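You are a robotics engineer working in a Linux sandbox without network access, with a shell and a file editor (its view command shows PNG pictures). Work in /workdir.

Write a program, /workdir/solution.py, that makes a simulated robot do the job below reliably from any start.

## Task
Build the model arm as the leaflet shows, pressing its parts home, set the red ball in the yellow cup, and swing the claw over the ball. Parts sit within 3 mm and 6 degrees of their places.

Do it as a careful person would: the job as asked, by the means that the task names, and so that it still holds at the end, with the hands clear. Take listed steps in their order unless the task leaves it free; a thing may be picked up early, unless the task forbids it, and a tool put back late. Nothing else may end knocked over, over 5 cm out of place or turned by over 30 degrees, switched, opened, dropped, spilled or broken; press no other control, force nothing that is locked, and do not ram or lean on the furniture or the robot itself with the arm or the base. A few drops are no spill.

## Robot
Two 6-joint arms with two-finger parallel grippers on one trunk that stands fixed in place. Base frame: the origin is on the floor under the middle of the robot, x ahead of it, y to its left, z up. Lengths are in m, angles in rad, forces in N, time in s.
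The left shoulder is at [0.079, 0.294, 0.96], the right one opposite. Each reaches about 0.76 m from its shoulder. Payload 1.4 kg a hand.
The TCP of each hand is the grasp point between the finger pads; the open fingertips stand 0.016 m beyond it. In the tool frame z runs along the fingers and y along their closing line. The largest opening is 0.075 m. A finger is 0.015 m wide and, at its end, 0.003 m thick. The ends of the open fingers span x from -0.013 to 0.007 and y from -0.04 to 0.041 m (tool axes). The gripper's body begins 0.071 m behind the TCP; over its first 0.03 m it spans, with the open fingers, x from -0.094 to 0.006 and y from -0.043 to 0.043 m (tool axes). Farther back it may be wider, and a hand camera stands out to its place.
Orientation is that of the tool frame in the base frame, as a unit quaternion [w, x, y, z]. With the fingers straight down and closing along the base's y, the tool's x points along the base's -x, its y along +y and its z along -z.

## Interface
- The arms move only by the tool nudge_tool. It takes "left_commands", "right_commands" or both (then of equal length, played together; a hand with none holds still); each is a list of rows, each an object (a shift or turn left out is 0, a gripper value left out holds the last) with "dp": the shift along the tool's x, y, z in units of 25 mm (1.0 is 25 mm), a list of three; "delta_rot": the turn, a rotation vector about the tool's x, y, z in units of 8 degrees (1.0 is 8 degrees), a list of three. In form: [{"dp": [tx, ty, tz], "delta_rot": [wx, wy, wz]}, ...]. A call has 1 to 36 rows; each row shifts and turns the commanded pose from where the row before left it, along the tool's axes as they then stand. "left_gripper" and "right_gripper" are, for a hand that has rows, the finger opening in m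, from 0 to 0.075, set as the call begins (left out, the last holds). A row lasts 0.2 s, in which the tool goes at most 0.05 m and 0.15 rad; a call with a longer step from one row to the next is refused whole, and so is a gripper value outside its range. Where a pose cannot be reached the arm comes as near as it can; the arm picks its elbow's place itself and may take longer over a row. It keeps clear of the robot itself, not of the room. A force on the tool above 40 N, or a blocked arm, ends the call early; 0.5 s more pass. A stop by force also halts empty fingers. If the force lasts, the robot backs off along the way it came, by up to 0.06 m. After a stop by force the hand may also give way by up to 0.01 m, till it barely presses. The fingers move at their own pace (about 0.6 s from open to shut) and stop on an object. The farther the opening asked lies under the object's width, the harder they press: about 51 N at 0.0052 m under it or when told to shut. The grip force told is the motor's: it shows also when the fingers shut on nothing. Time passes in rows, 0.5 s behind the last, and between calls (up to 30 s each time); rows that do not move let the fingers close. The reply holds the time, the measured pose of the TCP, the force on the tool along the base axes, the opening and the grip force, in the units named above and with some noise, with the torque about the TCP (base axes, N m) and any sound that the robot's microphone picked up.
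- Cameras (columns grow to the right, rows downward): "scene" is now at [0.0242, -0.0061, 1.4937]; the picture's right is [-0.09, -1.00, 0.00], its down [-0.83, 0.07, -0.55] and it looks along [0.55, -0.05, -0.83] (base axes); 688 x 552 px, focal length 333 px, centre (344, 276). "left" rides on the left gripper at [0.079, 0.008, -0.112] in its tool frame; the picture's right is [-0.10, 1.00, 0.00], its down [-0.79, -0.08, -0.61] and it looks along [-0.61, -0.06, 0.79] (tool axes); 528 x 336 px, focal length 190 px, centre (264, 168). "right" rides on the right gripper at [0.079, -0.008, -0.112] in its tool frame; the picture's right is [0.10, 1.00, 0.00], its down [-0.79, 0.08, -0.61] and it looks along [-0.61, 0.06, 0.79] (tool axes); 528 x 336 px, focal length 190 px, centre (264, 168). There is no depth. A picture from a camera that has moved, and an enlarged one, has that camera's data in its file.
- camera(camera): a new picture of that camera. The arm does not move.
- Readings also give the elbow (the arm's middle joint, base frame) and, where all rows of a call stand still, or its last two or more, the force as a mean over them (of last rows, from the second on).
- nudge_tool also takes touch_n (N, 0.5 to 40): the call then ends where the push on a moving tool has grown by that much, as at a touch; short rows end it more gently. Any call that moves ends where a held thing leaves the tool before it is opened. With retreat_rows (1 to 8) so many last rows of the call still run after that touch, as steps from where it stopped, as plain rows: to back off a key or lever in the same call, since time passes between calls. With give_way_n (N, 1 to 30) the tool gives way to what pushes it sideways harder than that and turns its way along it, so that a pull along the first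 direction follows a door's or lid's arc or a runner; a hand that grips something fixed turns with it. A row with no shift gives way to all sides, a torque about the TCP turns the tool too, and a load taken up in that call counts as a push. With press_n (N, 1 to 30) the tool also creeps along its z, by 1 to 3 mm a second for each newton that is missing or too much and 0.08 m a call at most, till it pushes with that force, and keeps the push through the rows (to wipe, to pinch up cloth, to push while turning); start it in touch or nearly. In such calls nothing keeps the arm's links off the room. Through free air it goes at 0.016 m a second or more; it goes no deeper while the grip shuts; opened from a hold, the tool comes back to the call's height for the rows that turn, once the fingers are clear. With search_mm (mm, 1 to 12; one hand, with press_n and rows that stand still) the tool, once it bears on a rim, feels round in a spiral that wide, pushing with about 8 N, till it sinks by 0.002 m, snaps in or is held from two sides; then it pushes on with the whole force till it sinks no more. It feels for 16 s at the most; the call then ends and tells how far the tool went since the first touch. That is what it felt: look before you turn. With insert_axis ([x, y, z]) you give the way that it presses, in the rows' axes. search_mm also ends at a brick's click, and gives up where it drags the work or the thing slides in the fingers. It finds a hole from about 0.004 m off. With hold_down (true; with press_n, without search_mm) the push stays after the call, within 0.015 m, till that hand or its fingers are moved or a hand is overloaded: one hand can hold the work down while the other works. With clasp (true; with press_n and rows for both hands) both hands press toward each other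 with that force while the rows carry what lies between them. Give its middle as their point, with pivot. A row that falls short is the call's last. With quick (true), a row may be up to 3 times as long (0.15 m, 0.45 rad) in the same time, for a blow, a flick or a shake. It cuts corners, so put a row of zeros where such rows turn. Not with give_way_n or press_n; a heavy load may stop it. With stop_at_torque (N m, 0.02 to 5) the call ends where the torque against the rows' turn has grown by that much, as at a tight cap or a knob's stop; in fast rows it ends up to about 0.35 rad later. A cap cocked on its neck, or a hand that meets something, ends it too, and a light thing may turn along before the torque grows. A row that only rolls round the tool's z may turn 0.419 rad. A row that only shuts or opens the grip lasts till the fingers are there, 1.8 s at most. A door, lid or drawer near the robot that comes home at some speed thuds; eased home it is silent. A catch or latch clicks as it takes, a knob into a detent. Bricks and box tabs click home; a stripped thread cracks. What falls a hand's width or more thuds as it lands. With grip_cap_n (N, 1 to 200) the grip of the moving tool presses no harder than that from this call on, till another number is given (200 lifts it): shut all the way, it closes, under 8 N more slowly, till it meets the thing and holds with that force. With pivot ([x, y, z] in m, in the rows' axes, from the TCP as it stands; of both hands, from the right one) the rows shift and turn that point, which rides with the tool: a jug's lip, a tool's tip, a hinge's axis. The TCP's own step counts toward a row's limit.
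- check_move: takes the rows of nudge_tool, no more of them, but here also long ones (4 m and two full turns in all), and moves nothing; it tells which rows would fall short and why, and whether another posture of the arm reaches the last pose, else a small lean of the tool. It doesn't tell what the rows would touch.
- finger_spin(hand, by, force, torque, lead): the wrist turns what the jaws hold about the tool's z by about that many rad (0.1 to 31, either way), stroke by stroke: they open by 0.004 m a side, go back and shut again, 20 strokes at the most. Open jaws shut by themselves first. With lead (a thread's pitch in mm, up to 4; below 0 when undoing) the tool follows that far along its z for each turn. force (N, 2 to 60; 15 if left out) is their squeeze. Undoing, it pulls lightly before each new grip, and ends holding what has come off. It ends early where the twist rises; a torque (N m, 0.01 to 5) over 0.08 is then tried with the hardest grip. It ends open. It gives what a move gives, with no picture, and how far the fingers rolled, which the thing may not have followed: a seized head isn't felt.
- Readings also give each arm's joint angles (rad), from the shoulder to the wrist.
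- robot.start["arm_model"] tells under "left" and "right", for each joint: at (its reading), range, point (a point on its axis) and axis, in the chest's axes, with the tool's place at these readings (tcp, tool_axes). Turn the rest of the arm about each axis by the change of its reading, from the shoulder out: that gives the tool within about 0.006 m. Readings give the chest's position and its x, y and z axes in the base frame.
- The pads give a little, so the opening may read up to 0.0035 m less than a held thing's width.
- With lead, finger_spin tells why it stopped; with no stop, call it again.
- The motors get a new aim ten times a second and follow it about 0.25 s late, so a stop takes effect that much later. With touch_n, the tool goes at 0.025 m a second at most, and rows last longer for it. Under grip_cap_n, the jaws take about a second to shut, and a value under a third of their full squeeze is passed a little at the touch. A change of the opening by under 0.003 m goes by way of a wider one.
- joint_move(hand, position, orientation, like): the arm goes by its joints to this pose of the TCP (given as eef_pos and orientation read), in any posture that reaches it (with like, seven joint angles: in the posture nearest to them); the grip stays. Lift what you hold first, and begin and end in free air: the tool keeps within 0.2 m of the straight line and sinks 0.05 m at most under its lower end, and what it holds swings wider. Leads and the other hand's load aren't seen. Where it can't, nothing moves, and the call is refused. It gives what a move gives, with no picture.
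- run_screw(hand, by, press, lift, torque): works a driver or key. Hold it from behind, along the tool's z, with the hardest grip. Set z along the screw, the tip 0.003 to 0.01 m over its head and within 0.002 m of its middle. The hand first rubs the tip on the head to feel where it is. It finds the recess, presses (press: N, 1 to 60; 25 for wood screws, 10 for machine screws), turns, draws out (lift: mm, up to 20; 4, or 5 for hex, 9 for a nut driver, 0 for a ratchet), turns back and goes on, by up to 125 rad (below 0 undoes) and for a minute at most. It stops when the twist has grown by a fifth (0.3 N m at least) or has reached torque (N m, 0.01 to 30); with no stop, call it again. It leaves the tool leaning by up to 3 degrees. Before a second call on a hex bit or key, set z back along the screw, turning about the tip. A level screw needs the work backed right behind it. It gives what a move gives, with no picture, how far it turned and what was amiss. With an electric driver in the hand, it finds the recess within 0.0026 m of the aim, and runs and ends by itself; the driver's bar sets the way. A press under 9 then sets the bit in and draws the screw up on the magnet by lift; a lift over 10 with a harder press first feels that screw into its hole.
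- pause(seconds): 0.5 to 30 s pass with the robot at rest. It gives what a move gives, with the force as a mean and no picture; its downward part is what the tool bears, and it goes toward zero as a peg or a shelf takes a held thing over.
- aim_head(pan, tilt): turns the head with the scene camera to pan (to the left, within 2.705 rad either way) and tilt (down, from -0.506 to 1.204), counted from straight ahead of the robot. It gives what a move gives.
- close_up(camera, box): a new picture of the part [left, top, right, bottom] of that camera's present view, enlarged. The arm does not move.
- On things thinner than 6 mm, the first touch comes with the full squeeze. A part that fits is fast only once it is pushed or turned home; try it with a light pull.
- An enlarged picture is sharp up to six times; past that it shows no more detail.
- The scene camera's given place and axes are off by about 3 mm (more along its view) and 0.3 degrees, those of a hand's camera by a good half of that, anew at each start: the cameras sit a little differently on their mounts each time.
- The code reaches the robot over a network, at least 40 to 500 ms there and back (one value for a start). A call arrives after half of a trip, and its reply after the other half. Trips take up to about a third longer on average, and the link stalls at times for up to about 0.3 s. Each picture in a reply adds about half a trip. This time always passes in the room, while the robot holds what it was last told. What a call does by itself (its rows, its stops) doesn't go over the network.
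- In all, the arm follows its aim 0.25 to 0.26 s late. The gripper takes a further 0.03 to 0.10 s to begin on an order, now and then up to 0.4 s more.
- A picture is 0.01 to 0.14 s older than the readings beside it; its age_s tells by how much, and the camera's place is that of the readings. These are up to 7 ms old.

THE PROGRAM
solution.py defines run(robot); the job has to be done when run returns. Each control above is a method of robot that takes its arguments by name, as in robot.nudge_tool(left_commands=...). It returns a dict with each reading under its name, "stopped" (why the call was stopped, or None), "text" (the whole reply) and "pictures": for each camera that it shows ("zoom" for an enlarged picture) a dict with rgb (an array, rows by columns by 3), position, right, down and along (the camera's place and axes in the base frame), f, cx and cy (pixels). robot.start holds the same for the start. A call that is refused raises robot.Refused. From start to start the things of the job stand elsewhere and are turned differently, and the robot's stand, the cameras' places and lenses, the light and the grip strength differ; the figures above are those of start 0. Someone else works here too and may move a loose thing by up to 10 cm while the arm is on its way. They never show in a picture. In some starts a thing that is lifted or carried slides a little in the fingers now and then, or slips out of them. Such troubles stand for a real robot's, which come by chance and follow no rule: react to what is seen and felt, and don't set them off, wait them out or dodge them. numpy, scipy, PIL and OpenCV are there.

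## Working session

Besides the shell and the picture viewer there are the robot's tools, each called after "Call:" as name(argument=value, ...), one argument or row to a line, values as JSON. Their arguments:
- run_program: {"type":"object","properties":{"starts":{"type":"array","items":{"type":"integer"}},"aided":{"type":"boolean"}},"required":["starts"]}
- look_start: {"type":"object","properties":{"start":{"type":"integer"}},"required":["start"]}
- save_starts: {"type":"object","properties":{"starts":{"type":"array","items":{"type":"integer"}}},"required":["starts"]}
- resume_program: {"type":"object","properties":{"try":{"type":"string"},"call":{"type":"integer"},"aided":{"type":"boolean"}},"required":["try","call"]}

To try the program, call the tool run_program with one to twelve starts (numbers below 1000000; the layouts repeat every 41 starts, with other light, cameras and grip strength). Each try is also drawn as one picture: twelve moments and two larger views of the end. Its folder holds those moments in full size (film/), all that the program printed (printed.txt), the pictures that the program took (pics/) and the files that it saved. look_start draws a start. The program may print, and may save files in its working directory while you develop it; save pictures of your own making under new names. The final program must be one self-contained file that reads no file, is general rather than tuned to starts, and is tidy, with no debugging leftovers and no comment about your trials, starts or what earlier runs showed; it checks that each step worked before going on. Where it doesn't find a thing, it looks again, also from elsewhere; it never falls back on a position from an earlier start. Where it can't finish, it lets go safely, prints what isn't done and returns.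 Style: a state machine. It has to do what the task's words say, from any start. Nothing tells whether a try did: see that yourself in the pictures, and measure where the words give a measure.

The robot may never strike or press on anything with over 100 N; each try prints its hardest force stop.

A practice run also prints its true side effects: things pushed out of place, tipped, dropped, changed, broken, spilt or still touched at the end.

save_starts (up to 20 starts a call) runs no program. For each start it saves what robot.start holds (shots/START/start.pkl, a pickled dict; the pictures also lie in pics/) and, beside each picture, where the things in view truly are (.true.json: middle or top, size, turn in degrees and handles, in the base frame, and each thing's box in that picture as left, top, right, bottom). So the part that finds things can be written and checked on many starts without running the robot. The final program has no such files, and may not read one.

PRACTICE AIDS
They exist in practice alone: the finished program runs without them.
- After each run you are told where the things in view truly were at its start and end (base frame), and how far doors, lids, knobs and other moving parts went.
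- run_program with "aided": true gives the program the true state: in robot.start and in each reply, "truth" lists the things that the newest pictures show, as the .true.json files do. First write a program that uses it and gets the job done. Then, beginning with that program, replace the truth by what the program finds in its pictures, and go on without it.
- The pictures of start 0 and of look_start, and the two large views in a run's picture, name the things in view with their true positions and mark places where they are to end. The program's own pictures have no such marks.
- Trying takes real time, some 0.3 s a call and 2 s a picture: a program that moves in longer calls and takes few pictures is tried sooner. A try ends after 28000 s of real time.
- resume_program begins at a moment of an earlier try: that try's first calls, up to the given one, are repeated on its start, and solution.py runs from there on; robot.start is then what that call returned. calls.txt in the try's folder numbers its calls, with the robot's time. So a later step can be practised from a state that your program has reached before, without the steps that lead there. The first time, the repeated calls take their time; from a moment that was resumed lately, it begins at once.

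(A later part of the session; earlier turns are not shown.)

```bash
cd /workdir && cat src/f_arm.py src/g_world.py src/h_survey.py
```

```text
# ---------------------------------------------------------------------------------------------
# One arm: soft joints with friction, whose true angles differ from their readings
# ---------------------------------------------------------------------------------------------

class Trouble(Exception):
    """A step did not go as expected; the text says what was seen or felt."""


class Arm:
    """The error of the readings is tracked by a Kalman filter that pictures from the hand correct.

    Its state: a lasting and a passing error of each joint, and the shift of the whole arm.
    """

    STIFFNESS = np.array([80, 80, 80, 10, 10, 10.0])
    FRICTION = np.array([11, 33, 17.5, 23, 20, 15]) * 1e-3
    FLEX = np.array([0, 0.03, 0.03, 0.06, 0.12, 0.09])
    PLAY = np.array([0.003, 0, 0, 0, 0, 0])
    LASTING_ERROR = np.array([0.8, 1.0, 1.0, 2.0, 2.0, 2.0]) * DEG
    PASSING_ERROR = np.array([0.25, 0.35, 0.45, 0.9, 0.9, 0.9]) * DEG
    JITTER = np.array([1.0, 1.0, 1.0, 2.5, 2.5, 2.5]) * 1e-3

    def __init__(self, robot, hand):
        self.robot, self.hand = robot, hand
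        self.chain = Chain(robot.start, hand)
        self.error = np.zeros(15)
        self.forget()
        self.sag = np.array([0, -7, 0, 0, 0, 0]) * 1e-3
        self.band = self.FRICTION.copy()
        self.aim = self.read = self.chain.solve(self.told(robot.start))[0]
        self.take(robot.start)
        self.camera = View(robot.start["pictures"][hand])
        self.mount = inverse(self.told(robot.start)) @ self.camera.T
        self.load, self.grip = None, None

    def forget(self):
        self.doubt = np.diag(np.r_[self.LASTING_ERROR, self.PASSING_ERROR, [4 * MM] * 3] ** 2)

    def told(self, reply):
        w, *axis = reply[self.hand + "_orientation"]
        return pose(reply[self.hand + "_eef_pos"], rot(unit(np.array(axis, float)) * 2 * np.arctan2(norm(axis), w)))

    def take(self, reply):
        self.reply, self.opening = reply, reply[self.hand + "_width"]
        self.note(self.told(reply))

    def note(self, T):
        """Note the pose that the motors tell. The passing error fades with the way gone."""
        self.motors = self.chain.solve(shifted(T, self.chain.shift))[0]
        strain = self.aim - self.motors
        read = self.motors - self.FLEX * strain - self.PLAY * np.tanh(strain / 0.002)
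        way = norm(read - self.read)
        keep = np.repeat([1.0, np.exp(-way), 1.0], [6, 6, 3])
        fresh = (1 - np.exp(-2 * way)) * self.PASSING_ERROR ** 2 + min(way / 0.02, 1) * self.JITTER ** 2
        self.error = keep * self.error
        self.doubt = keep[:, None] * self.doubt * keep + np.diag(np.r_[np.zeros(6), fresh, np.zeros(3)])
        self.read = read

    @property
    def offset(self):
        return self.error[:6] + self.error[6:12]

    @property
    def q(self):
        return self.read + self.offset

    @property
    def T(self):
        return self.chain.forward(self.q)

    @property
    def held(self):
        return self.load.at(self.T @ self.grip)

    def bodies(self, q, opening):
        """The gripper and the forearm, as obstacles for the other arm."""
        return gripper(self.chain.forward(q), opening) + [Body("limb", LIMB, pose(at)) for at in self.chain.spine(q)]

    def sensitivity(self, point):
        return np.c_[np.tile(self.chain.jacobian(self.q, point), 2), np.eye(6, 3)]

    def scatter(self, point):
        """Covariance of the hand's pose, as a twist about point."""
        slope = self.sensitivity(point)
        return slope @ self.doubt @ slope.T + np.linalg.inv(spread(0.2, 0.05))

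    def correct(self, seen, point, covariance):
        """Take in that the hand was seen at a pose, with that covariance about point."""
        scatter = self.scatter(point)
        gain = self.doubt @ self.sensitivity(point).T @ np.linalg.inv(scatter)
        self.doubt = self.doubt - gain @ (scatter - covariance) @ gain.T
        for _ in range(2):
            move = seen @ inverse(self.T)
            self.error = self.error + gain @ np.r_[apply(move, point) - point, rotvec(move[:3, :3])]
            self.chain.shift = self.error[12:]

    def picture(self, box):
        view = View(self.robot.close_up(camera=self.hand, box=box.tolist())["pictures"]["zoom"])
        mount = inverse(self.told(self.reply)) @ view.T
        if norm(gap(self.mount, mount) * (1, 1, 1, 0.15, 0.15, 0.15)) < 1 * MM:
            self.mount = between(self.mount, mount, 0.2)
        self.note(view.T @ inverse(self.mount))
        view.T = self.T @ self.mount
        return view

    def send(self, aims, opening=None, **options):
        """Play the poses of these joint aims, one row each."""
        rows, last = [], self.chain.forward(self.aim)
        for aim in aims:
            start, end = last, self.chain.forward(aim)
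            step = gap(start, end)
            count = int(max(norm(step[:3]) / 0.045, norm(step[3:]) / 0.14)) + 1
            for share in np.arange(1, count + 1) / count:
                here = between(start, end, share)
                local = inverse(last) @ here
                rows.append({"dp": (local[:3, 3] / 0.025).tolist(),
                             "delta_rot": (rotvec(local[:3, :3]) / (8 * DEG)).tolist()})
                last = here
        if opening is not None:
            options[self.hand + "_gripper"] = float(np.clip(opening, 0, 0.075))
        self.aim = aims[-1]
        for first in range(0, len(rows), 36):
            self.take(self.robot.nudge_tool(**{self.hand + "_commands": rows[first:first + 36]}, **options))
            if self.reply["stopped"]:
                self.aim = self.motors
                break
        return self.reply["stopped"]

    def bounded(self, aim):
        """The aim, drawn back to where the arm can follow it."""
        aim = np.clip(aim, self.chain.limits[:, 0] + 0.01, self.chain.limits[:, 1] - 0.01)
        aim[2] = max(aim[2], 0.42)
        return aim

    def follow(self, path, opening=None, push=None):
        """Go through true joint angles, leading each joint by its friction. push: torques to add."""
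        begin = last = self.read
        side = np.clip((self.aim - self.read - self.sag) / self.band, -1, 1)
        run, aims = np.zeros(6), []
        for goal in np.array(path) - self.offset:
            move = np.where(np.abs(goal - last) < 1e-9, 0, goal - last)
            run = np.where(run * move > 0, run + move, move)
            side = np.where(move == 0, 0, np.clip(side + move / 0.0005, -1, 1))
            aims.append(self.bounded(goal + self.sag + self.band * side + (0 if push is None else push / self.STIFFNESS)))
            last = goal
        stopped = self.send(aims + aims[-1:], opening)
        if stopped:
            raise Trouble(f"the {self.hand} arm was stopped: {stopped}")
        if push is None:
            self.learn(side, run, (self.read - begin) * side)

    def learn(self, side, run, gone):
        """Learn from a free move how far each joint trails its aim."""
        lag = np.clip(self.aim - self.read - self.sag - self.band * side, -0.02, 0.02)
        slid = (np.abs(gone) > 0.0015) & (np.abs(run) > 0.0015)
        stuck = (np.abs(gone) <= 0.0015) & (np.abs(run) > 0.001) & np.array([1, 0, 0, 1, 1, 1], bool)
        change = (np.abs(side) == 1) * (slid * 0.8 * lag + stuck * side * np.clip(np.abs(lag), 0.002, 0.006))
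        self.sag = np.clip(self.sag + 0.65 * change, -0.05, 0.05)
        self.band = np.clip(self.band + 0.35 * change * side, 0.5 * self.FRICTION, 1.8 * self.FRICTION)

    def line(self, goal, speed=0.012, start=None):
        """Joint angles along the straight line to a pose."""
        start = self.T if start is None else start
        step = gap(start, goal)
        count = int(max(norm(step[:3]) / speed, norm(step[3:]) / (6 * speed))) + 1
        path, room = self.chain.solve(np.array([between(start, goal, (i + 1) / count) for i in range(count)]))
        if room.min() < -0.08:
            raise Trouble(f"the {self.hand} arm cannot reach that far")
        return path

    def go(self, goal, speed=0.012, opening=None):
        self.follow(self.line(goal, speed), opening)

    def miss(self, q, goal, local):
        """What is wanting at these joint angles: at a point that rides with the tool, and in turn."""
        T = self.chain.forward(q)
        return np.r_[apply(goal, local) - apply(T, local), gap(T, goal)[3:]]

    def least_move(self, q, goal, local, within, shoulder_free=False):
        """Shoulder and elbow move in jerks, so small errors are left to the other joints."""
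        miss = self.miss(q, goal, local) / within
        slope = self.chain.jacobian(q, apply(goal, local)) / within[:, None]
        best = None
        for shoulder, elbow in itertools.product((shoulder_free, True), (False, True)):
            used = np.array([True, shoulder, elbow, True, True, True])
            move = np.zeros(6)
            move[used] = np.linalg.solve(slope[:, used].T @ slope[:, used] + 100 * np.eye(used.sum()),
                                         slope[:, used].T @ miss)
            jerks = np.array([0, shoulder and not shoulder_free, elbow, 0, 0, 0]) * 0.008
            cost = ((miss - slope @ move) ** 2).sum() + 0.05 * ((slope * jerks) ** 2).sum()
            if best is None or cost < best[0]:
                best = (cost, move)
        return np.where(np.abs(best[1]) < 0.0005, 0, best[1])

    def trim(self, goal, within, tries=3):
        """Bring the tool to a pose by small moves."""
        for _ in range(tries):
            if (np.abs(self.miss(self.q, goal, np.zeros(3))) < within).all():
                return
            self.follow([self.q + self.least_move(self.q, goal, np.zeros(3), within)])

    def dropped(self, q, local, height):
        """The joint angles at which the shoulder alone has brought a point of the tool to a height."""
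        q = q.copy()
        for _ in range(2):
            point = apply(self.chain.forward(q), local)
            q[1] += (height - point[2]) / self.chain.jacobian(q, point)[2, 1]
        return q

    def line_up(self, goal, local, within, tries=4):
        """Hover so that the shoulder alone will lower the tool onto a pose. Tells if no move was needed."""
        height = apply(goal, local)[2]
        for attempt in range(tries):
            landed = self.dropped(self.q, local, height)
            if (np.abs(self.miss(landed, goal, local)) < within).all() and apply(self.T, local)[2] < height + 9 * MM:
                return attempt == 0
            hover = landed + self.least_move(landed, goal, local, within * (1, 1, 0.05, 1, 1, 1), True)
            hover[1] = self.q[1]
            if not 2.5 * MM < apply(self.chain.forward(hover), local)[2] - height < 8.5 * MM:
                hover = self.dropped(hover, local, height + 5.5 * MM)
            self.follow([hover])
        return False

    def press(self, goal, point, force):
        """Lean toward a pose, with a downward force on a point."""
        self.follow([self.chain.solve(goal)[0]], push=self.chain.jacobian(self.q, point)[:3].T @ (-force * EZ))

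    def relax(self, opening=None, rows=1):
        """Aim at where the arm is, so that it bears on nothing."""
        self.send([self.bounded(self.read + self.sag)] * rows, opening)

    def jump(self, q):
        """Go by the joints through free air, which also tells exactly what the arm is aiming at."""
        T = shifted(self.chain.forward(q), -self.chain.shift)
        turn = rotvec(T[:3, :3])
        orientation = np.r_[np.cos(norm(turn) / 2), unit(turn) * np.sin(norm(turn) / 2)]
        reply = self.robot.joint_move(hand=self.hand, position=T[:3, 3].tolist(), orientation=orientation.tolist())
        self.aim = np.array(q, float)
        self.take(reply)
# ---------------------------------------------------------------------------------------------
# What is known of the desk
# ---------------------------------------------------------------------------------------------

class World:
    """The desk's height, the things that lie loose on it, and the model as far as it is built."""

    def __init__(self):
        self.floor = 0.74
        self.loose, self.carried, self.clutter = [], [], []
        self.model = {}

    def missing(self):
        """The kinds of the things that are not accounted for, large ones first."""
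        names = ["leaflet", "board"] + [step.kind for step in STEPS]
        for body in self.loose + self.carried + list(self.model.values())[2:]:
            names.remove(body.name)
        return sorted(names, key=list(KINDS).index)

    def bodies(self, without=None):
        return [body for body in self.loose + list(self.model.values()) if body is not without]

    def scene(self, without=None, extra=()):
        return Scene(self.bodies(without) + self.clutter + list(extra), self.floor)

    def tower(self):
        """The turntable and all that turns with it."""
        names = ["turntable"]
        for step in STEPS:
            if step.parent in names and step.name in self.model:
                names.append(step.name)
        return [self.model[name] for name in names]

    def swing(self):
        """The angle from the cup to the claw, about the turntable's axis."""
        return yaw_of(inverse(self.model["base"].T) @ self.model["turntable"].T)

    def turn_tower(self, motion):
        for body in self.tower():
            body.T = motion @ body.T

    def move_model(self, motion):
        for body in self.model.values():
            body.T = motion @ body.T

    def seat(self, step):
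        return self.model[step.parent].T @ step.seat

    def to_do(self):
        return [step for step in STEPS if step.name not in self.model]

    def imagined(self, steps=(), swing=None):
        """A copy of the world with more parts on the model, or with the claw swung elsewhere."""
        world = copy.copy(self)
        world.model = {name: body.at(body.T) for name, body in self.model.items()}
        for step in steps:
            world.model[step.name] = Body(step.kind, KINDS[step.kind].shape, world.seat(step))
        if swing is not None:
            world.turn_tower(twist(np.r_[0, 0, 0, EZ * (swing - self.swing())], self.model["turntable"].T[:3, 3]))
        return world
# ---------------------------------------------------------------------------------------------
# Finding things on the desk
# ---------------------------------------------------------------------------------------------

PLAINER = {"ball": 0.2, "cup": 0.12, "board": 0.15, "leaflet": 0.12}
PLATES = {"board": (np.array([0.195, 0.1]), 0.0), "base": (np.array([0.15, 0.08]), 14 * MM)}


def level_view(views, floor, region, pixel=0.5 * MM):
    """Pictures from one eye, redrawn as one that looks straight down on a region (x0, x1, y0, y1)."""
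    eye = views[0].eye
    size = (int((region[3] - region[2]) / pixel), int((region[1] - region[0]) / pixel))
    level = View({"rgb": np.zeros((*size[::-1], 3)), "position": eye, "right": -EY, "down": -EX, "along": -EZ,
                  "f": (eye[2] - floor) / pixel,
                  "cx": (region[3] - eye[1]) / pixel, "cy": (region[1] - eye[0]) / pixel})
    for view in views:
        lenses = [np.array([[v.f, 0, v.centre[0]], [0, v.f, v.centre[1]], [0, 0, 1]]) for v in (level, view)]
        warp = lenses[0] @ level.T[:3, :3].T @ view.T[:3, :3] @ np.linalg.inv(lenses[1])
        covered = cv2.warpPerspective(np.ones(view.rgb.shape[:2], np.uint8), warp, size, flags=cv2.INTER_NEAREST) > 0
        level.rgb[covered] = cv2.warpPerspective(view.rgb, warp, size, flags=cv2.INTER_CUBIC,
                                                 borderMode=cv2.BORDER_REPLICATE)[covered]
    return level


def template(kind, rest, eye):
    """Edge samples of a resting shape that show from about the direction of eye."""
    bearing = int(np.rint(np.arctan2(eye[1], eye[0]) / (20 * DEG))) % 18
    slope = int(np.rint(np.arctan2(norm(eye[:2]), eye[2]) / (20 * DEG)))
    key = (rest.tobytes(), bearing, slope)
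    if key not in kind.outlines:
        turn = rot(EZ * bearing * 20 * DEG) @ rot(EY * slope * 20 * DEG)
        view = View({"rgb": np.zeros((1, 1, 3)), "position": 0.9 * turn[:, 2], "right": turn[:, 1],
                     "down": turn[:, 0], "along": -turn[:, 2], "f": 1500, "cx": 0, "cy": 0})
        outline = Outline(view, [Body("", kind.shape, rest)], most=300, clip=False)
        total = np.cumsum(np.minimum(outline.weight, 0.5) - 0.22)
        some = np.searchsorted(total, (np.arange(90) + 0.5) / 90 * total[-1])
        kind.outlines[key] = (outline.points[some], outline.out[some], polarity_of(outline)[some])
    return kind.outlines[key]


def mirrored(body):
    """The body turned by half a turn where it lies."""
    return body.at(twist(np.r_[0, 0, 0, np.pi * EZ], body.middle) @ body.T)


class Finder:
    """Looks for things of the kit in a level view of a region."""

    SHRINK = 3

    def __init__(self, views, world, region):
        self.world, self.region, self.tried = world, np.array(region), {}
        self.view = level_view(views, world.floor, self.region + (-0.05, 0.1, -0.08, 0.06))
        self.maps = EdgeMaps(self.view, self.SHRINK)
        self.gain = log_colour(np.median(self.view.rgb[::9, ::9].reshape(-1, 3), axis=0)) - log_colour(DESK_COLOUR)

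    def places(self, kind, rest):
        """Likely poses of a shape that rests in one way on the desk, with their scores."""
        view, shape, floor = self.view, kind.shape, self.world.floor
        pool = int(shape.radius / 0.06) + 1
        cell = pool * self.SHRINK * (view.eye[2] - floor) / view.f
        yaws = 1 if len(kind.turns) > 1 and rest[2, 2] ** 2 > 0.9 else int(2.2 * shape.radius / cell)
        turns = [rot(EZ * 2 * np.pi * i / yaws) for i in range(yaws)]
        if kind is KINDS["leaflet"]:
            turns = [turn for turn in turns if turn[0, 1] > 0.75]
        heights = apply(rest, shape.edges[:, :3])[:, 2] if len(shape.edges) else np.array([0.9, 1.1]) * shape.ball
        level = heights.mean()
        radius = int(np.clip(0.7 * (view.eye[2] - floor) / heights.std(), 10, 60))
        windows, stride, found = self.maps.windows(pool, radius), 2 * radius * cell, []
        for x, y in itertools.product(*(np.linspace(low, high, 2 * int((high - low) / stride) + 3)[1::2]
                                        for low, high in self.region.reshape(2, 2))):
            foot, scores = np.array([x, y, floor]), []
            for turn in turns:
                points, out, polarity = template(kind, rest, (view.eye - foot) @ turn)
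                points = points @ turn.T + foot
                pixels = view.project(points)
                normals = view.project(points + 1e-4 * out @ turn.T) - pixels
                scores.append(self.maps.scores(windows, pool, pixels, normals, polarity))
            best = np.max(scores, axis=0)
            for row, column in zip(*np.nonzero((best == cv2.dilate(best, np.ones((7, 7)))) & (best > 0.15))):
                pixel = view.project(foot + level * EZ) + (np.array([column, row]) - radius) * self.SHRINK * pool
                turn = turns[np.argmax([score[row, column] for score in scores])]
                found.append((best[row, column], pose(view.on_plane(pixel, floor + level) - level * EZ, turn) @ rest))
        return found

    def raised(self, body):
        """The body moved along the line of sight onto the board or the base, if it is seen on one."""
        sight = self.view.eye - body.middle
        for other, (half, top) in ((other, PLATES[other.name]) for other in self.world.bodies()
                                   if other.name in PLATES and body.name not in PLATES):
            lift = sight * (other.T[2, 3] + top - self.world.floor) / sight[2]
            if (np.abs(apply(inverse(other.T), body.middle + lift)[:2]) < half).all():
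                return body.at(shifted(body.T, lift))
        return body

    def settle(self, body, others, rise=0.3):
        """Fit a body to the picture, letting it lean if that matches clearly better. Gives its score too."""
        big = body.shape.radius > 0.15
        reaches = (24, 16, 12, 9, 6, 4, 3) if body.shape.radius > 0.1 else (14, 9, 6, 4, 3)
        fit = Fit([self.view], [body], others, body.middle, spread((6, 6, rise), (0.1, 0.1, 6)), reaches)
        if 0.15 < fit.match < 0.8 and not big and len(KINDS[body.name].turns) == 1:
            leaning = Fit([self.view], [body], others, body.middle, spread((6, 6, 3), (8, 8, 8)),
                          (14, 12, 9, 6, 4, 3), fit.step)
            fit = leaning if leaning.match > fit.match + 0.1 else fit
        body = body.at(fit.motion @ body.T)
        return fit.match * likeness(self.view, body, others, self.gain) ** 0.5 + PLAINER.get(body.name, 0), body

    def search(self, name, rests, rise=0.3):
        """The body of a kind that matches best among those not yet known, with its score."""
        kind, known = KINDS[name], self.world.bodies()
        blocks = [other for other in known if other.name not in PLATES]
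        scene = Scene(blocks)
        for rest in rests:
            if (name, rest.tobytes()) not in self.tried:
                self.tried[name, rest.tobytes()] = self.places(kind, rest)
        places = sorted(itertools.chain(*(self.tried[name, rest.tobytes()] for rest in rests)), key=lambda p: -p[0])
        middles = np.array([apply(T, kind.shape.middle) for _, T in places]).reshape(-1, 3)
        hiding = self.view.cast(blocks + self.world.clutter, self.view.project(middles))[0]
        shows = hiding > np.linalg.norm(middles - self.view.eye, axis=1) - 0.02
        rough, wanted = [], 6 if len(rests) == 1 else 14
        for score, T in itertools.islice(itertools.compress(places, shows), 40 * wanted):
            body = self.raised(Body(name, kind.shape, T))
            if all(np.abs((T - other) * (0.03, 0.03, 0.03, 1)).max() > 7 * MM for _, other, _ in rough):
                free = name in PLATES or scene.leaves_room(body, 5 * MM)
                rough.append((score * likeness(self.view, body, known, self.gain) ** 0.5 if free else 0, T, body))
            if sum(entry[0] > 0.08 for entry in rough) > 3 * wanted:
                break
        starts = [body for score, _, body in sorted(rough, key=lambda entry: -entry[0])[:wanted] if score > 0]
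        if name == "jaw":
            starts = [Body(name, kind.shape, other.T @ seat) for other in known if other.name == "board"
                      for seat in STAND_SEATS] + starts
        best = (0.0, None)
        for body in starts:
            ways = [body, mirrored(body)] if name in ("base", "board", "controller") else [body]
            for score, found in (self.settle(way, known, rise) for way in ways):
                if score > best[0] and (name in PLATES or scene.leaves_room(found, 3 * MM)):
                    best = (score, found)
            if best[0] > 0.66:
                break
        return best

    def find(self, name, usual):
        """A body of a kind: clearly in its usual way of resting, or else in any."""
        rests = KINDS[name].rests
        score, body = self.search(name, rests[:1] if usual else rests)
        return self.named(body) if score > (0.55 if usual else 0.43) else None

    def named(self, body):
        """A motor is told from the others, and its ends apart, by the colour of its hub."""
        if body.name not in ("orange", "blue", "green"):
            return body
        known = self.world.bodies()
        taken = [other.name for other in known] + [load.name for load in self.world.carried]
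        names = [name for name in (("orange",) if body.name == "orange" else ("blue", "green")) if name not in taken]
        ways = [self.settle(Body(name, KINDS[name].shape, T), known)[1]
                for name in names for T in (body.T, mirrored(body).T)]
        return max(ways, key=lambda way: hub_evidence(self.view, way, known))

    def find_model(self):
        """Place the base with all that is on it, and read how the turntable stands."""
        world = self.world
        fixed = [body for body in world.model.values() if body not in world.tower()] if world.model else []
        fit = fixed and Fit([self.view], fixed, world.loose + world.tower(), fixed[0].middle,
                            spread((5, 5, 0.1), (0.05, 0.05, 3)), (14, 9, 6, 4, 3))
        if fit and fit.matches[0] > 0.55:
            world.move_model(fit.motion)
        else:
            model, world.model = world.model, {}
            score, base = self.search("base", KINDS["base"].rests, 0.3 if model else 10)
            world.model = model
            if score < 0.35:
                raise Trouble("the base is not to be seen")
            if model:
                world.move_model(base.T @ inverse(model["base"].T))
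            else:
                world.floor = base.T[2, 3]
                world.model = {"base": base,
                               "turntable": Body("turntable", KINDS["turntable"].shape, base.T @ TURNTABLE_AXIS)}
        tower, axis = world.tower(), world.model["turntable"].T[:3, 3]
        others = [body for body in world.bodies() if body not in tower]
        best, now = None, world.swing()
        for angle in [0] + sorted(np.arange(-45, 56, 10) - now / DEG, key=abs):
            fit = Fit([self.view], tower, others, axis, spread(0.05, (0.02, 0.02, 20)), (14, 9, 6, 4, 3, 3),
                      np.r_[0, 0, 0, EZ * angle * DEG])
            best = fit if best is None or fit.match > best.match else best
            if best.match > 0.8:
                break
        world.turn_tower(best.motion)

    def find_clutter(self):
        """Large dark things that are not of the kit, as blocks to keep clear of."""
        view, world, step = self.view, self.world, 6
        small = cv2.blur(view.rgb, (step, step))[::step, ::step]
        light = (log_colour(small) - log_colour(DESK_COLOUR) - self.gain).max(2)
        dark = cv2.morphologyEx(((light < -0.6) & small.any(2)).astype(np.uint8), cv2.MORPH_OPEN, np.ones((4, 4)))
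        rows, columns = np.nonzero(dark)
        known = view.cast(world.bodies(), np.c_[columns, rows] * float(step))[2] >= 0
        dark[rows[known], columns[known]] = 0
        dark = cv2.morphologyEx(cv2.morphologyEx(dark, cv2.MORPH_OPEN, np.ones((4, 4))), cv2.MORPH_CLOSE, np.ones((5, 5)))
        parts = Scene([body for body in world.loose if KINDS[body.name].holds])
        world.clutter = []
        for contour in cv2.findContours(dark, cv2.RETR_EXTERNAL, cv2.CHAIN_APPROX_SIMPLE)[0]:
            if cv2.contourArea(contour) > 200:
                outline = cv2.approxPolyDP(cv2.convexHull(contour), 1, True)[:, 0] * step
                foot, shape = view.on_plane(outline, world.floor), Shape()
                shape.hull(np.r_[foot, foot + 0.035 * EZ] / MM, "black")
                block = Body("clutter", shape.done(), np.eye(4))
                if parts.clearance(block) > -5 * MM:
                    world.clutter.append(block)

    def survey(self):
        """Check all that is known against the picture, and search for what is missing. Gives its names."""
        world = self.world
        world.clutter = []
        self.find_model()
        for body in list(world.loose):
            if self.view.inside(self.view.project(body.middle), 40):
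                score, found = self.settle(body, world.bodies(body))
                if score > 0.38 or body.name == "leaflet":
                    body.T = found.T
                else:
                    world.loose.remove(body)
        for usual in (True, False):
            for name in world.missing():
                found = self.find(name if name in world.missing() else "blue", usual)
                world.loose += [found] if found else []
            self.find_clutter()
        return world.missing()
```

```bash
cd /workdir && cat src/i_plan.py src/j_skills.py
```

```text
# ---------------------------------------------------------------------------------------------
# Planning: clearance, grasps and ways through the air
# ---------------------------------------------------------------------------------------------

class Scene:
    """Obstacles above a floor, kept as one table of planes."""

    FAR = 0.04

    def __init__(self, bodies, floor=-np.inf):
        self.floor, self.planes, spheres = floor, [], []
        for body in bodies:
            for solid in body.shape.solids:
                normals = solid["normals"] @ body.T[:3, :3].T
                self.planes.append(np.c_[normals, solid["offsets"] + normals @ body.T[:3, 3]])
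                spheres.append([*apply(body.T, solid["middle"]), solid["radius"]])
        self.spheres = np.array(spheres).reshape(-1, 4)
        self.skin = np.concatenate([np.c_[skin(body), body.shape.skin[:, 3]] for body in bodies] + [np.zeros((0, 4))])

    def distance(self, points, radii=0.0):
        """Least distance of some small spheres from the obstacles."""
        middle = points.mean(0)
        span = np.linalg.norm(points - middle, axis=1).max() + np.max(radii) + self.FAR
        near = np.flatnonzero(np.linalg.norm(self.spheres[:, :3] - middle, axis=1) < self.spheres[:, 3] + span)
        least = min(self.FAR, (points[:, 2] - radii).min() - self.floor)
        if len(near):
            planes = np.concatenate([self.planes[i] for i in near])
            firsts = np.cumsum([0] + [len(self.planes[i]) for i in near[:-1]])
            heights = np.maximum.reduceat(planes[:, :3] @ points.T - planes[:, 3:], firsts)
            least = min(least, (heights - radii).min())
        return least

    def clearance(self, body):
        least = self.distance(skin(body), body.shape.skin[:, 3])
        near = self.skin[((self.skin[:, :3] - body.middle) ** 2).sum(1) < (body.shape.radius + 0.03) ** 2]
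        if len(near):
            least = min(least, (body.shape.distance(apply(inverse(body.T), near[:, :3])) - near[:, 3]).min())
        return least

    def leaves_room(self, body, slack):
        cores = apply(body.T, [solid["middle"] for solid in body.shape.solids])
        return self.distance(cores) > 0 and self.clearance(body) > -slack

    def hand_clearance(self, T, opening):
        """Clearance of a gripper, with more allowed for the parts far from its fingertips."""
        return min(self.clearance(body) - allowance
                   for body, allowance in zip(gripper(T, opening), (0, 0, 4 * MM, 6 * MM)))

    def arm_clearance(self, chain, q):
        return self.distance(chain.spine(q), LIMB.ball)


def backed(T, distance):
    """The tool drawn back along its fingers."""
    T = T.copy()
    T[..., :3, 3] -= distance * T[..., :3, 2]
    return T


def raised(T, height):
    T = T.copy()
    T[..., 2, 3] += height
    return T


def outer(T, share=1.0):
    """The pose from which a grasp is approached."""
    return raised(backed(T, share * 0.03), share * 0.02)


def reach_cost(chain, poses, rise=12 * MM, least=0.06):
    """Cost of working at each pose, by the room that the joints have left there and above."""
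    q, room = chain.solve(np.array([poses, raised(poses, rise), outer(poses)]))
    room = room.min(0)
    cost = 3 * np.maximum(1 - room / 0.3, 0) ** 2 + 0.1 * np.abs(q[0, ..., 5]) + 1.5 * (1 + poses[..., 2, 2]) ** 2
    return np.where(room > least, cost, np.inf)


def squeeze_cost(clearance, least=1 * MM):
    return np.inf if clearance < least else 4 * max(1 - clearance / (7 * MM), 0) ** 2


class Hold:
    """A grasp of a part that is at a pose, with what it costs an arm there."""

    LEANS = (0, -12, 12)

    def __init__(self, arm, grasp, part, cost, lean=0, gape=None):
        self.arm, self.grasp, self.part, self.cost, self.lean, self.gape = arm, grasp, part, cost, lean, gape

    @staticmethod
    def tool(part, grasp, lean=0):
        """A tool that leans sideways squares the part to its pads as it shuts."""
        return part @ grasp @ pose(turn=rot(EX * lean * DEG))

    @property
    def T(self):
        return self.tool(self.part, self.grasp.T, self.lean)

    def check(self, scene, itself, gaps):
        """Add the cost of passing the obstacles, for the best of the gaps beside the part."""
        T, best = raised(self.T, 2.5 * MM), np.inf
        least = -1.5 * MM if self.grasp.taken else 1 * MM
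        for spare, price in gaps:
            if price >= best:
                break
            gape, cost = min(self.grasp.width + 2 * spare, 0.075), 0.0
            for share in (0, 0.4, 1.0):
                if price + cost < best:
                    cost = max(cost, squeeze_cost(scene.hand_clearance(outer(T, share), gape), least))
            if price + cost < best and itself.hand_clearance(self.T, gape) > least:
                best, self.gape = price + cost, gape
        if best < np.inf and scene.arm_clearance(self.arm.chain, self.arm.chain.solve(self.T)[0]) < least:
            best = np.inf
        self.cost += best


PICK_GAPS = [(9 * MM, 0.0), (5 * MM, 0.8)]
DROP_GAPS = [(9 * MM, 0.0), (5 * MM, 0.4), (3 * MM, 1.0)]
PASSING_GAPS = (6 * MM, 9 * MM)


def best_hold(arm, grasp, kind, T, scene, picking, rise=12 * MM):
    """The best way to have a part at T in a grasp, or None."""
    ways = [(T @ turn, lean) for turn in kind.turns
            for lean in (Hold.LEANS if picking and len(kind.turns) == 1 else (0,))]
    poses = np.array([Hold.tool(part, grasp.T, lean) for part, lean in ways])
    costs = reach_cost(arm.chain, poses, rise, 0.02 if grasp.taken else 0.06) + [abs(lean) / 8 for _, lean in ways]
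    costs[poses[:, 2, 2] > -0.4] = np.inf
    best = None
    for index in np.argsort(costs):
        if costs[index] >= (best.cost - 0.2 if best else np.inf):
            break
        hold = Hold(arm, grasp, ways[index][0], costs[index], ways[index][1])
        hold.check(scene, Scene([Body("", kind.shape, hold.part)]), PICK_GAPS if picking else DROP_GAPS)
        if hold.cost < (best.cost if best else np.inf):
            best = hold
    return best


def eased(corners, stride=0.085):
    """Joint angles along a chain of straight legs, with a gentle start and end."""
    corners = np.array(corners)
    lengths = np.abs(np.diff(corners, axis=0) * (1, 1, 1, 0.7, 0.7, 0.65)).max(1) + 1e-9
    marks = np.r_[0, np.cumsum(lengths)]
    count = int(marks[-1] / stride) + 3
    pace = np.minimum(np.minimum(np.arange(count), np.arange(count)[::-1]) + 1, 3.0)
    stops = np.cumsum(pace) / pace.sum() * marks[-1]
    return np.array([np.interp(stops, marks, corners[:, joint]) for joint in range(6)]).T


def way(arm, goal, scene):
    """A path of joint angles to the goal on which the arm and its load keep clear of the scene."""
    def clearance(q):
        T = arm.chain.forward(q)
        least = min(scene.hand_clearance(T, arm.opening), scene.arm_clearance(arm.chain, q))
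        return min(least, scene.clearance(arm.load.at(T @ arm.grip))) if arm.load else least

    def lifted(q, by):
        return np.clip(q + by, arm.chain.limits[:, 0] + 0.08, arm.chain.limits[:, 1] - 0.08)

    lifts = np.array([(0, 0, 0, 0, 0, 0), (0, -0.12, 0, 0.06, 0, 0), (0, -0.28, 0.08, 0.1, 0, 0),
                      (0, -0.5, 0.22, 0.15, 0, 0), (0, -0.8, 0.45, 0.15, 0, 0)])
    ends = np.array([arm.q, goal])
    at_ends = np.array([clearance(q) for q in ends]) - 1 * MM
    best = (-np.inf, None)
    for first, second in sorted(itertools.product(range(len(lifts)), repeat=2), key=sum):
        corners = [arm.q, lifted(arm.q, lifts[first]), lifted(goal, lifts[second]), goal]
        samples, worst = eased(corners, 0.05), np.inf
        for q in samples[np.argsort(np.arange(len(samples)) % 5)]:
            wanted = min(0.025, *(at_ends + 0.05 * np.linalg.norm(ends - q, axis=1)))
            worst = min(worst, clearance(q) - wanted)
            if worst <= best[0]:
                break
        if worst > best[0]:
            best = (worst, corners)
        if worst >= 0:
            break
    if best[0] < -0.02:
        raise Trouble(f"there is no free way for the {arm.hand} arm")
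    return eased(best[1])
# ---------------------------------------------------------------------------------------------
# What a hand can do
# ---------------------------------------------------------------------------------------------

PARKED = np.array([-1.02, 0.31, 1.51, 1.33, 1.57, -1.02])
ROUGH = np.r_[1.5 * MM, 1.5 * MM, 1.5 * MM, 2.5 * DEG, 2.5 * DEG, 2.5 * DEG]
FINE = np.r_[0.5 * MM, 0.5 * MM, 2.0 * MM, 1.5 * DEG, 1.5 * DEG, 0.8 * DEG]
FEELERS = np.array([(0, 0, 0), (0, 0, 0), (1, 0, 0), (-1, 0, 0), (0, 1, 0), (0, -1, 0)]) * 1.5 * MM


def locate(view, bodies, others, centre, scatter):
    """The fit of bodies whose place in a picture is uncertain by scatter."""
    lever, prior = centre - view.eye, np.linalg.inv(scatter)
    fit = Fit([view], bodies, others, centre, prior, (12, 7, 4, 3))
    if fit.match < 0.7:
        blur = 3.5 * np.sqrt(np.linalg.eigvalsh(scatter[:3, :3])[-1]) / norm(lever)
        turn = search_turn(view, bodies, others, np.clip(blur, 2.5 * DEG, 9 * DEG))
        second = Fit([view], bodies, others, centre, prior, (20, 12, 7, 4, 3), np.r_[np.cross(turn, lever), turn])
        fit = second if second.match > fit.match + 0.02 else fit
    return fit


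def around(point, radius):
    return point + radius * np.array([EX, -EX, EY, -EY])


class Hand(Arm):
    """An arm that sees and handles the things of a world."""

    def __init__(self, robot, hand, world):
        super().__init__(robot, hand)
        self.world, self.partner = world, None
        self.parked, self.gape, self.grasp, self.load_match = False, 0.075, None, 1.0

    def other_arm(self):
        other = self.partner
        return [] if other.parked else other.bodies(other.q, other.opening) + ([other.held] if other.load else [])

    def blinds(self):
        """What of the robot can hide things from this hand's camera."""
        return gripper(self.T, self.opening)[:3] + [body for body in self.other_arm() if body.name not in KINDS]

    def travel(self, goal, opening=None):
        self.parked = False
        q = self.chain.solve(goal)[0] if goal.ndim == 2 else goal
        self.follow(way(self, q, self.world.scene(extra=self.other_arm())), opening)

    def park(self):
        if not self.parked:
            self.travel(PARKED)
            self.jump(PARKED)
            self.parked = True

    def first_free(self, poses, opening):
        """The first of some poses that is within reach and clear of things, or else the last."""
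        scene = self.world.scene()
        return next((T for T in poses if self.chain.solve(T)[1] > 0.04 and scene.hand_clearance(T, opening) > 8 * MM),
                    poses[-1])

    def look(self, points, margin):
        """A picture from the hand, enlarged to show the points."""
        camera, middle = self.camera, points.mean(0)
        camera.T = self.T @ self.mount
        pixels = np.clip(camera.project(points), 0, camera.size)
        margin += 2 * np.sqrt(np.trace(self.scatter(middle)[:3, :3]))
        margin *= camera.f / norm(middle - camera.eye)
        size = np.clip(((np.ptp(pixels, axis=0) + 2 * margin) / camera.size).max(), 1 / 3, 0.85) * camera.size
        corner = np.clip((pixels.min(0) + pixels.max(0) - size) / 2, 0, camera.size - size)
        return self.picture(np.r_[corner, corner + size])

    def find_self(self, view, bodies, centre):
        """Correct where the hand is taken to be, by known bodies in its picture."""
        bodies = [body for body in bodies if body.name != "leaflet"]
        others = [body for body in self.world.bodies() if body not in bodies] + ([self.held] if self.load else [])
        scatter = self.scatter(centre)
        fit = locate(view, bodies, others + self.blinds(), centre, scatter)
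        surprise = fit.step @ np.linalg.solve(scatter + np.linalg.inv(spread(2, 1)), fit.step)
        if fit.match < 0.3 or surprise > 30:
            self.forget()
            raise Trouble(f"the {self.hand} camera does not show things where they were seen")
        self.correct(inverse(fit.motion) @ self.T, centre, np.linalg.inv(fit.information))
        view.T = self.T @ self.mount

    def find_part(self, part):
        """Look at a loose part and its surroundings, and correct its pose."""
        view = self.look(skin(part), 30 * MM)
        self.find_self(view, self.world.bodies(), part.middle)
        fit = locate(view, [part], self.blinds() + self.world.bodies(part), part.middle,
                     np.linalg.inv(spread((3, 3, 1), (1.5, 1.5, 4))))
        if fit.match < 0.3 or norm(fit.step[:3]) > 10 * MM:
            raise Trouble(f"the {part.name} is not where it was seen")
        part.T = fit.motion @ part.T

    def find_load(self, view):
        """Correct how the load lies in the fingers, where it may have slid or turned."""
        T, others = self.T, self.blinds() + self.world.bodies()

        def fitted(prior, start):
            return Fit([view], [self.held], others, T[:3, 3], spread(*prior, T[:3, :3]), (12, 7, 4, 3),
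                       np.r_[T[:3, :3] @ start[:3] * MM, T[:3, :3] @ start[3:] * DEG])

        fit = fitted(((2.5, 1.5, 2.5), (2, 4, 2)), np.zeros(6))
        if fit.match < min(0.6, self.load_match - 0.1):
            for x, z, turn in sorted(itertools.product((0, -5, 5), (0, 5, 10), (0, -8, 8, -18, 18, -30, 30)), key=norm):
                other = fitted(((8, 1.5, 8), (2, 20, 2)), np.array([x, 0, z, 0, turn, 0]))
                fit = other if other.match > fit.match + 0.05 else fit
                if fit.match > min(0.7, self.load_match - 0.05):
                    break
        self.grip, self.load_match = inverse(T) @ fit.motion @ T @ self.grip, fit.match
        if fit.match < 0.25:
            raise Trouble(f"the {self.load.name} does not show in the {self.hand} hand")

    def look_at_load(self, place=None):
        """A picture of the load near the fingers, and of a place; the grip is corrected by it."""
        points = skin(self.held)
        points = np.r_[points[np.linalg.norm(points - self.T[:3, 3], axis=1) < 0.075], around(self.T[:3, 3], 0.02)]
        view = self.look(points if place is None else np.r_[points, around(place, 0.035)], 15 * MM)
        self.find_load(view)
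        return view

    def find_model(self, view, centre):
        """Correct the hand's pose and the turntable's angle by a picture of the model."""
        world = self.world
        tower, axis = world.tower(), world.model["turntable"].T[:3, 3]
        self.find_self(view, [body for body in world.model.values() if body not in tower[1:]], centre)
        others = [body for body in world.bodies() if body not in tower] + ([self.held] if self.load else [])
        fit = Fit([view], tower, others + self.blinds(), axis, spread(0.01, (0.01, 0.01, 3)), (24, 12, 7, 4, 3))
        if fit.match > 0.3:
            world.turn_tower(fit.motion)

    def find_seat(self, step):
        """Look at the load over its seat, and give the pose of that seat."""
        world = self.world
        seat, parent = world.seat(step), world.model[step.parent]
        view = self.look_at_load(seat[:3, 3])
        self.find_model(view, seat[:3, 3])
        if parent in world.tower():
            fit = Fit([view], [parent], self.blinds() + [self.held] + world.bodies(parent), seat[:3, 3],
                      spread(1.5, (0.5, 0.5, 0.7)), (12, 7, 4, 3))
            if fit.match < 0.3:
                raise Trouble(f"the {step.parent} does not show where it was")
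            seat = fit.motion @ world.seat(step)
        if len(KINDS[step.kind].turns) > 1:
            seat = seat @ flat_pose(0, 0, 0, yaw_of(inverse(seat) @ self.held.T))
        return seat

    def shut_on(self, part, grasp):
        self.send([self.aim], 0.0)
        if not -6 * MM < self.opening - grasp.width < 4 * MM:
            raise Trouble(f"the {self.hand} fingers shut to {self.opening / MM:.0f} mm on the {part.name}")
        self.load, self.grasp, self.grip, self.load_match = part, grasp, inverse(grasp.T), 1.0

    def has_lost_load(self):
        return self.load is not None and self.opening < self.grasp.width - 7 * MM

    def let_go(self, gape):
        self.relax(rows=2)
        self.send([self.aim], gape)
        self.load, self.gape = None, gape

    def pick(self, part, hold):
        tool = inverse(part.T) @ hold.T
        self.gape = hold.gape
        self.travel(self.first_free([outer(hold.T, share) for share in (2.2, 1.6, 1.0)], hold.gape), hold.gape)
        self.find_part(part)
        for share, within in ((0.6, ROUGH * (1.3, 1.3, 3, 1, 1, 1)), (0.0, ROUGH)):
            self.go(outer(part.T @ tool, share), 0.008 + 0.012 * share)
            self.find_part(part)
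            self.trim(outer(part.T @ tool, share), within)
        self.shut_on(part, hold.grasp)
        self.world.loose.remove(part)
        self.world.carried.append(part)
        up = raised(self.T, 12 * MM)
        above = self.first_free([raised(up, 0.03), raised(up, 0.015), outer(up, 0.6)], self.opening)
        self.follow(np.r_[self.line(up, 0.004), self.line(above, 0.012, up)])
        self.look_at_load()

    def hover(self, T, least):
        """Carry the load to above a pose of the tool."""
        self.travel(self.first_free([raised(T, least + more) for more in (0.03, 0.018, 0.008, 0)], self.opening))

    def lay_down(self, hold):
        part, place = self.load, hold.part[:3, 3]
        self.hover(hold.T, 12 * MM)
        for height in (7 * MM, 0.0):
            self.find_self(self.look_at_load(place), self.world.bodies(), place)
            self.go(raised(hold.part @ inverse(self.grip), height), 0.006)
            self.trim(raised(hold.part @ inverse(self.grip), height), ROUGH * (2, 2, 1, 1, 1, 2), 2)
        self.press(raised(self.T, -1.5 * MM), place, 1.5)
        part.T = shifted(hold.part, (self.held.T[:3, 3] - place) * (1, 1, 0))
        self.let_go(hold.gape)
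        self.world.carried.remove(part)
        self.world.loose.append(part)
        self.go(outer(self.T))
        self.find_part(part)

    def take_over(self, give, take):
        """Take the load out of the other hand."""
        giver = self.partner
        giver.travel(give.T)
        giver.look_at_load()
        part, self.gape = giver.held, take.gape
        self.travel(backed(part.T @ take.grasp.T, 0.06), take.gape)
        scatter = self.scatter(part.middle) + giver.scatter(part.middle) + np.linalg.inv(spread(2, 1))
        for back in (0.025, 0.0, 0.0):
            view = self.look(skin(part), 20 * MM + 2 * np.sqrt(scatter[0, 0]))
            fit = locate(view, [part], self.blinds(), part.middle, scatter)
            if fit.match < 0.3:
                raise Trouble(f"the {part.name} does not show in the other hand")
            part.T, scatter = fit.motion @ part.T, np.linalg.inv(spread(2.5, 1.5))
            goal = backed(part.T @ take.grasp.T, back)
            if norm(gap(self.T, goal)[:3]) > 6 * MM:
                self.go(goal, 0.008)
            self.trim(goal, ROUGH, 2)
        self.shut_on(giver.load, take.grasp)
        giver.let_go(give.gape)
        giver.go(backed(giver.T, 0.05), 0.008)
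        giver.park()
        self.look_at_load()

    def align(self, step, feeler):
        """Hover with the holes of the load over their pegs; gives the pose of the seat."""
        within = FINE * (1, 1, 1, 1, 1, 8 if len(KINDS[step.kind].turns) > 1 else 1)
        for _ in range(5):
            seat = shifted(self.find_seat(step), feeler)
            goal, local = raised(seat, step.travel) @ inverse(self.grip), self.grip[:3, 3]
            far = self.held.T[2, 3] > seat[2, 3] + step.travel + 10 * MM or norm(gap(self.T, goal)[3:]) > 6 * DEG
            if far:
                self.go(self.chain.forward(self.dropped(self.chain.solve(goal)[0], local,
                                                        seat[2, 3] + step.travel + 6 * MM)), 0.008)
            elif self.line_up(goal, local, within):
                break
        return seat

    def push_home(self, step, seat):
        """Lower the load onto its pegs and press until it snaps in or goes no further. Tells if it snapped."""
        def height():
            return self.held.T[2, 3] - seat[2, 3]

        self.follow([self.dropped(self.q, self.grip[:3, 3], seat[2, 3] + step.travel - 3 * MM)])
        force = 0.0
        while force <= step.force and "snap" not in self.reply["text"]:
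            before = height()
            self.press(raised(seat, max(before - 5 * MM, 0)) @ inverse(self.grip), seat[:3, 3], force)
            if before - height() < 1.5 * MM:
                force += 2.0
                if force > 4 and height() > step.travel - 3.5 * MM:
                    break
        return "snap" in self.reply["text"]

    def fit_part(self, step, hold):
        """Press the load home on its seat, feeling round it if it stands on its pegs."""
        self.hover(hold.T, step.travel + 12 * MM)
        for feeler in FEELERS:
            seat = self.align(step, feeler)
            if self.push_home(step, seat):
                break
            seat = self.find_seat(step)
            if norm(gap(seat, self.held.T)[:3]) < step.slack:
                break
            self.go(raised(self.T, seat[2, 3] + step.travel + 6 * MM - self.held.T[2, 3]), 0.005)
        else:
            raise Trouble(f"the {step.name} does not go home")
        part = self.load
        self.let_go(hold.gape)
        self.world.carried.remove(part)
        part.T = self.world.seat(step)
        self.world.model[step.name] = part
        self.go(outer(self.T), 0.008)

    def inspect(self, step):
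        """How far a part that has been let go is seen from its seat."""
        part = self.world.model[step.name]
        view = self.look(skin(part)[np.linalg.norm(skin(part) - self.T[:3, 3], axis=1) < 0.15], 25 * MM)
        self.find_model(view, part.middle)
        others = self.blinds() + self.world.bodies(part)
        fit = max((Fit([view], [part], others, part.T[:3, 3], spread(3, 3), (12, 7, 4, 3), np.r_[0, 0, lift, 0, 0, 0])
                   for lift in (0, 5 * MM, 10 * MM)), key=lambda fit: fit.match)
        return norm(fit.step[:3]) if fit.match > 0.3 else np.inf

    def push_boom(self, hold, end):
        """Straddle the boom with open fingers and push it round to an angle."""
        world, boom = self.world, self.world.model["boom"]

        def straddling(angle, aside=0.0):
            return world.imagined(swing=angle).model["boom"].T @ pose(EY * aside) @ hold.grasp.T

        def check():
            view = self.look(around(apply(boom.T, (0.1, 0, 0)), 0.07), 20 * MM)
            self.find_model(view, self.T[:3, 3])
            self.find_self(view, list(world.model.values()), self.T[:3, 3])

        self.gape, play = hold.gape, (hold.gape - hold.grasp.width) / 2
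        self.travel(self.first_free([outer(hold.T, share) for share in (1.6, 1.0)], hold.gape), hold.gape)
        for share in (0.5, 0.0):
            check()
            self.go(outer(straddling(world.swing()), share), 0.008)
        lead, side = -2 * MM, 0
        for _ in range(16):
            check()
            now = world.swing()
            if abs(end - now) < SWING_SLACK:
                break
            lead = lead + 0.1 * abs(end - now) if side == np.sign(end - now) and abs(end - now) < 3 * DEG else -2 * MM
            side = np.sign(end - now)
            goal = now + np.clip(end - now, -14 * DEG, 14 * DEG)
            poses = [straddling(angle, side * (play + min(lead, 6 * MM)))
                     for angle in np.linspace(now, goal, int(abs(goal - now) / (2 * DEG)) + 2)]
            self.follow(self.chain.solve(np.array(poses))[0])
            world.turn_tower(world.imagined(swing=goal).model["boom"].T @ inverse(boom.T))
        self.go(straddling(world.swing()), 0.004)
        self.go(outer(straddling(world.swing())), 0.008)

    def withdraw(self):
        """Get clear of whatever the hand was at."""
        if self.has_lost_load():
            self.world.carried.remove(self.load)
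            self.load = None
        if self.parked:
            return
        if not self.load:
            self.send([self.bounded(self.read + self.sag)] * 4, max(self.gape, self.opening))
        ways = [raised(self.T, 0.035), raised(self.T, 0.015)] if self.load else [outer(self.T), backed(self.T, 0.03)]
        for T in ways:
            if self.chain.solve(T)[1] > -0.05:
                return self.go(T, 0.008)
```

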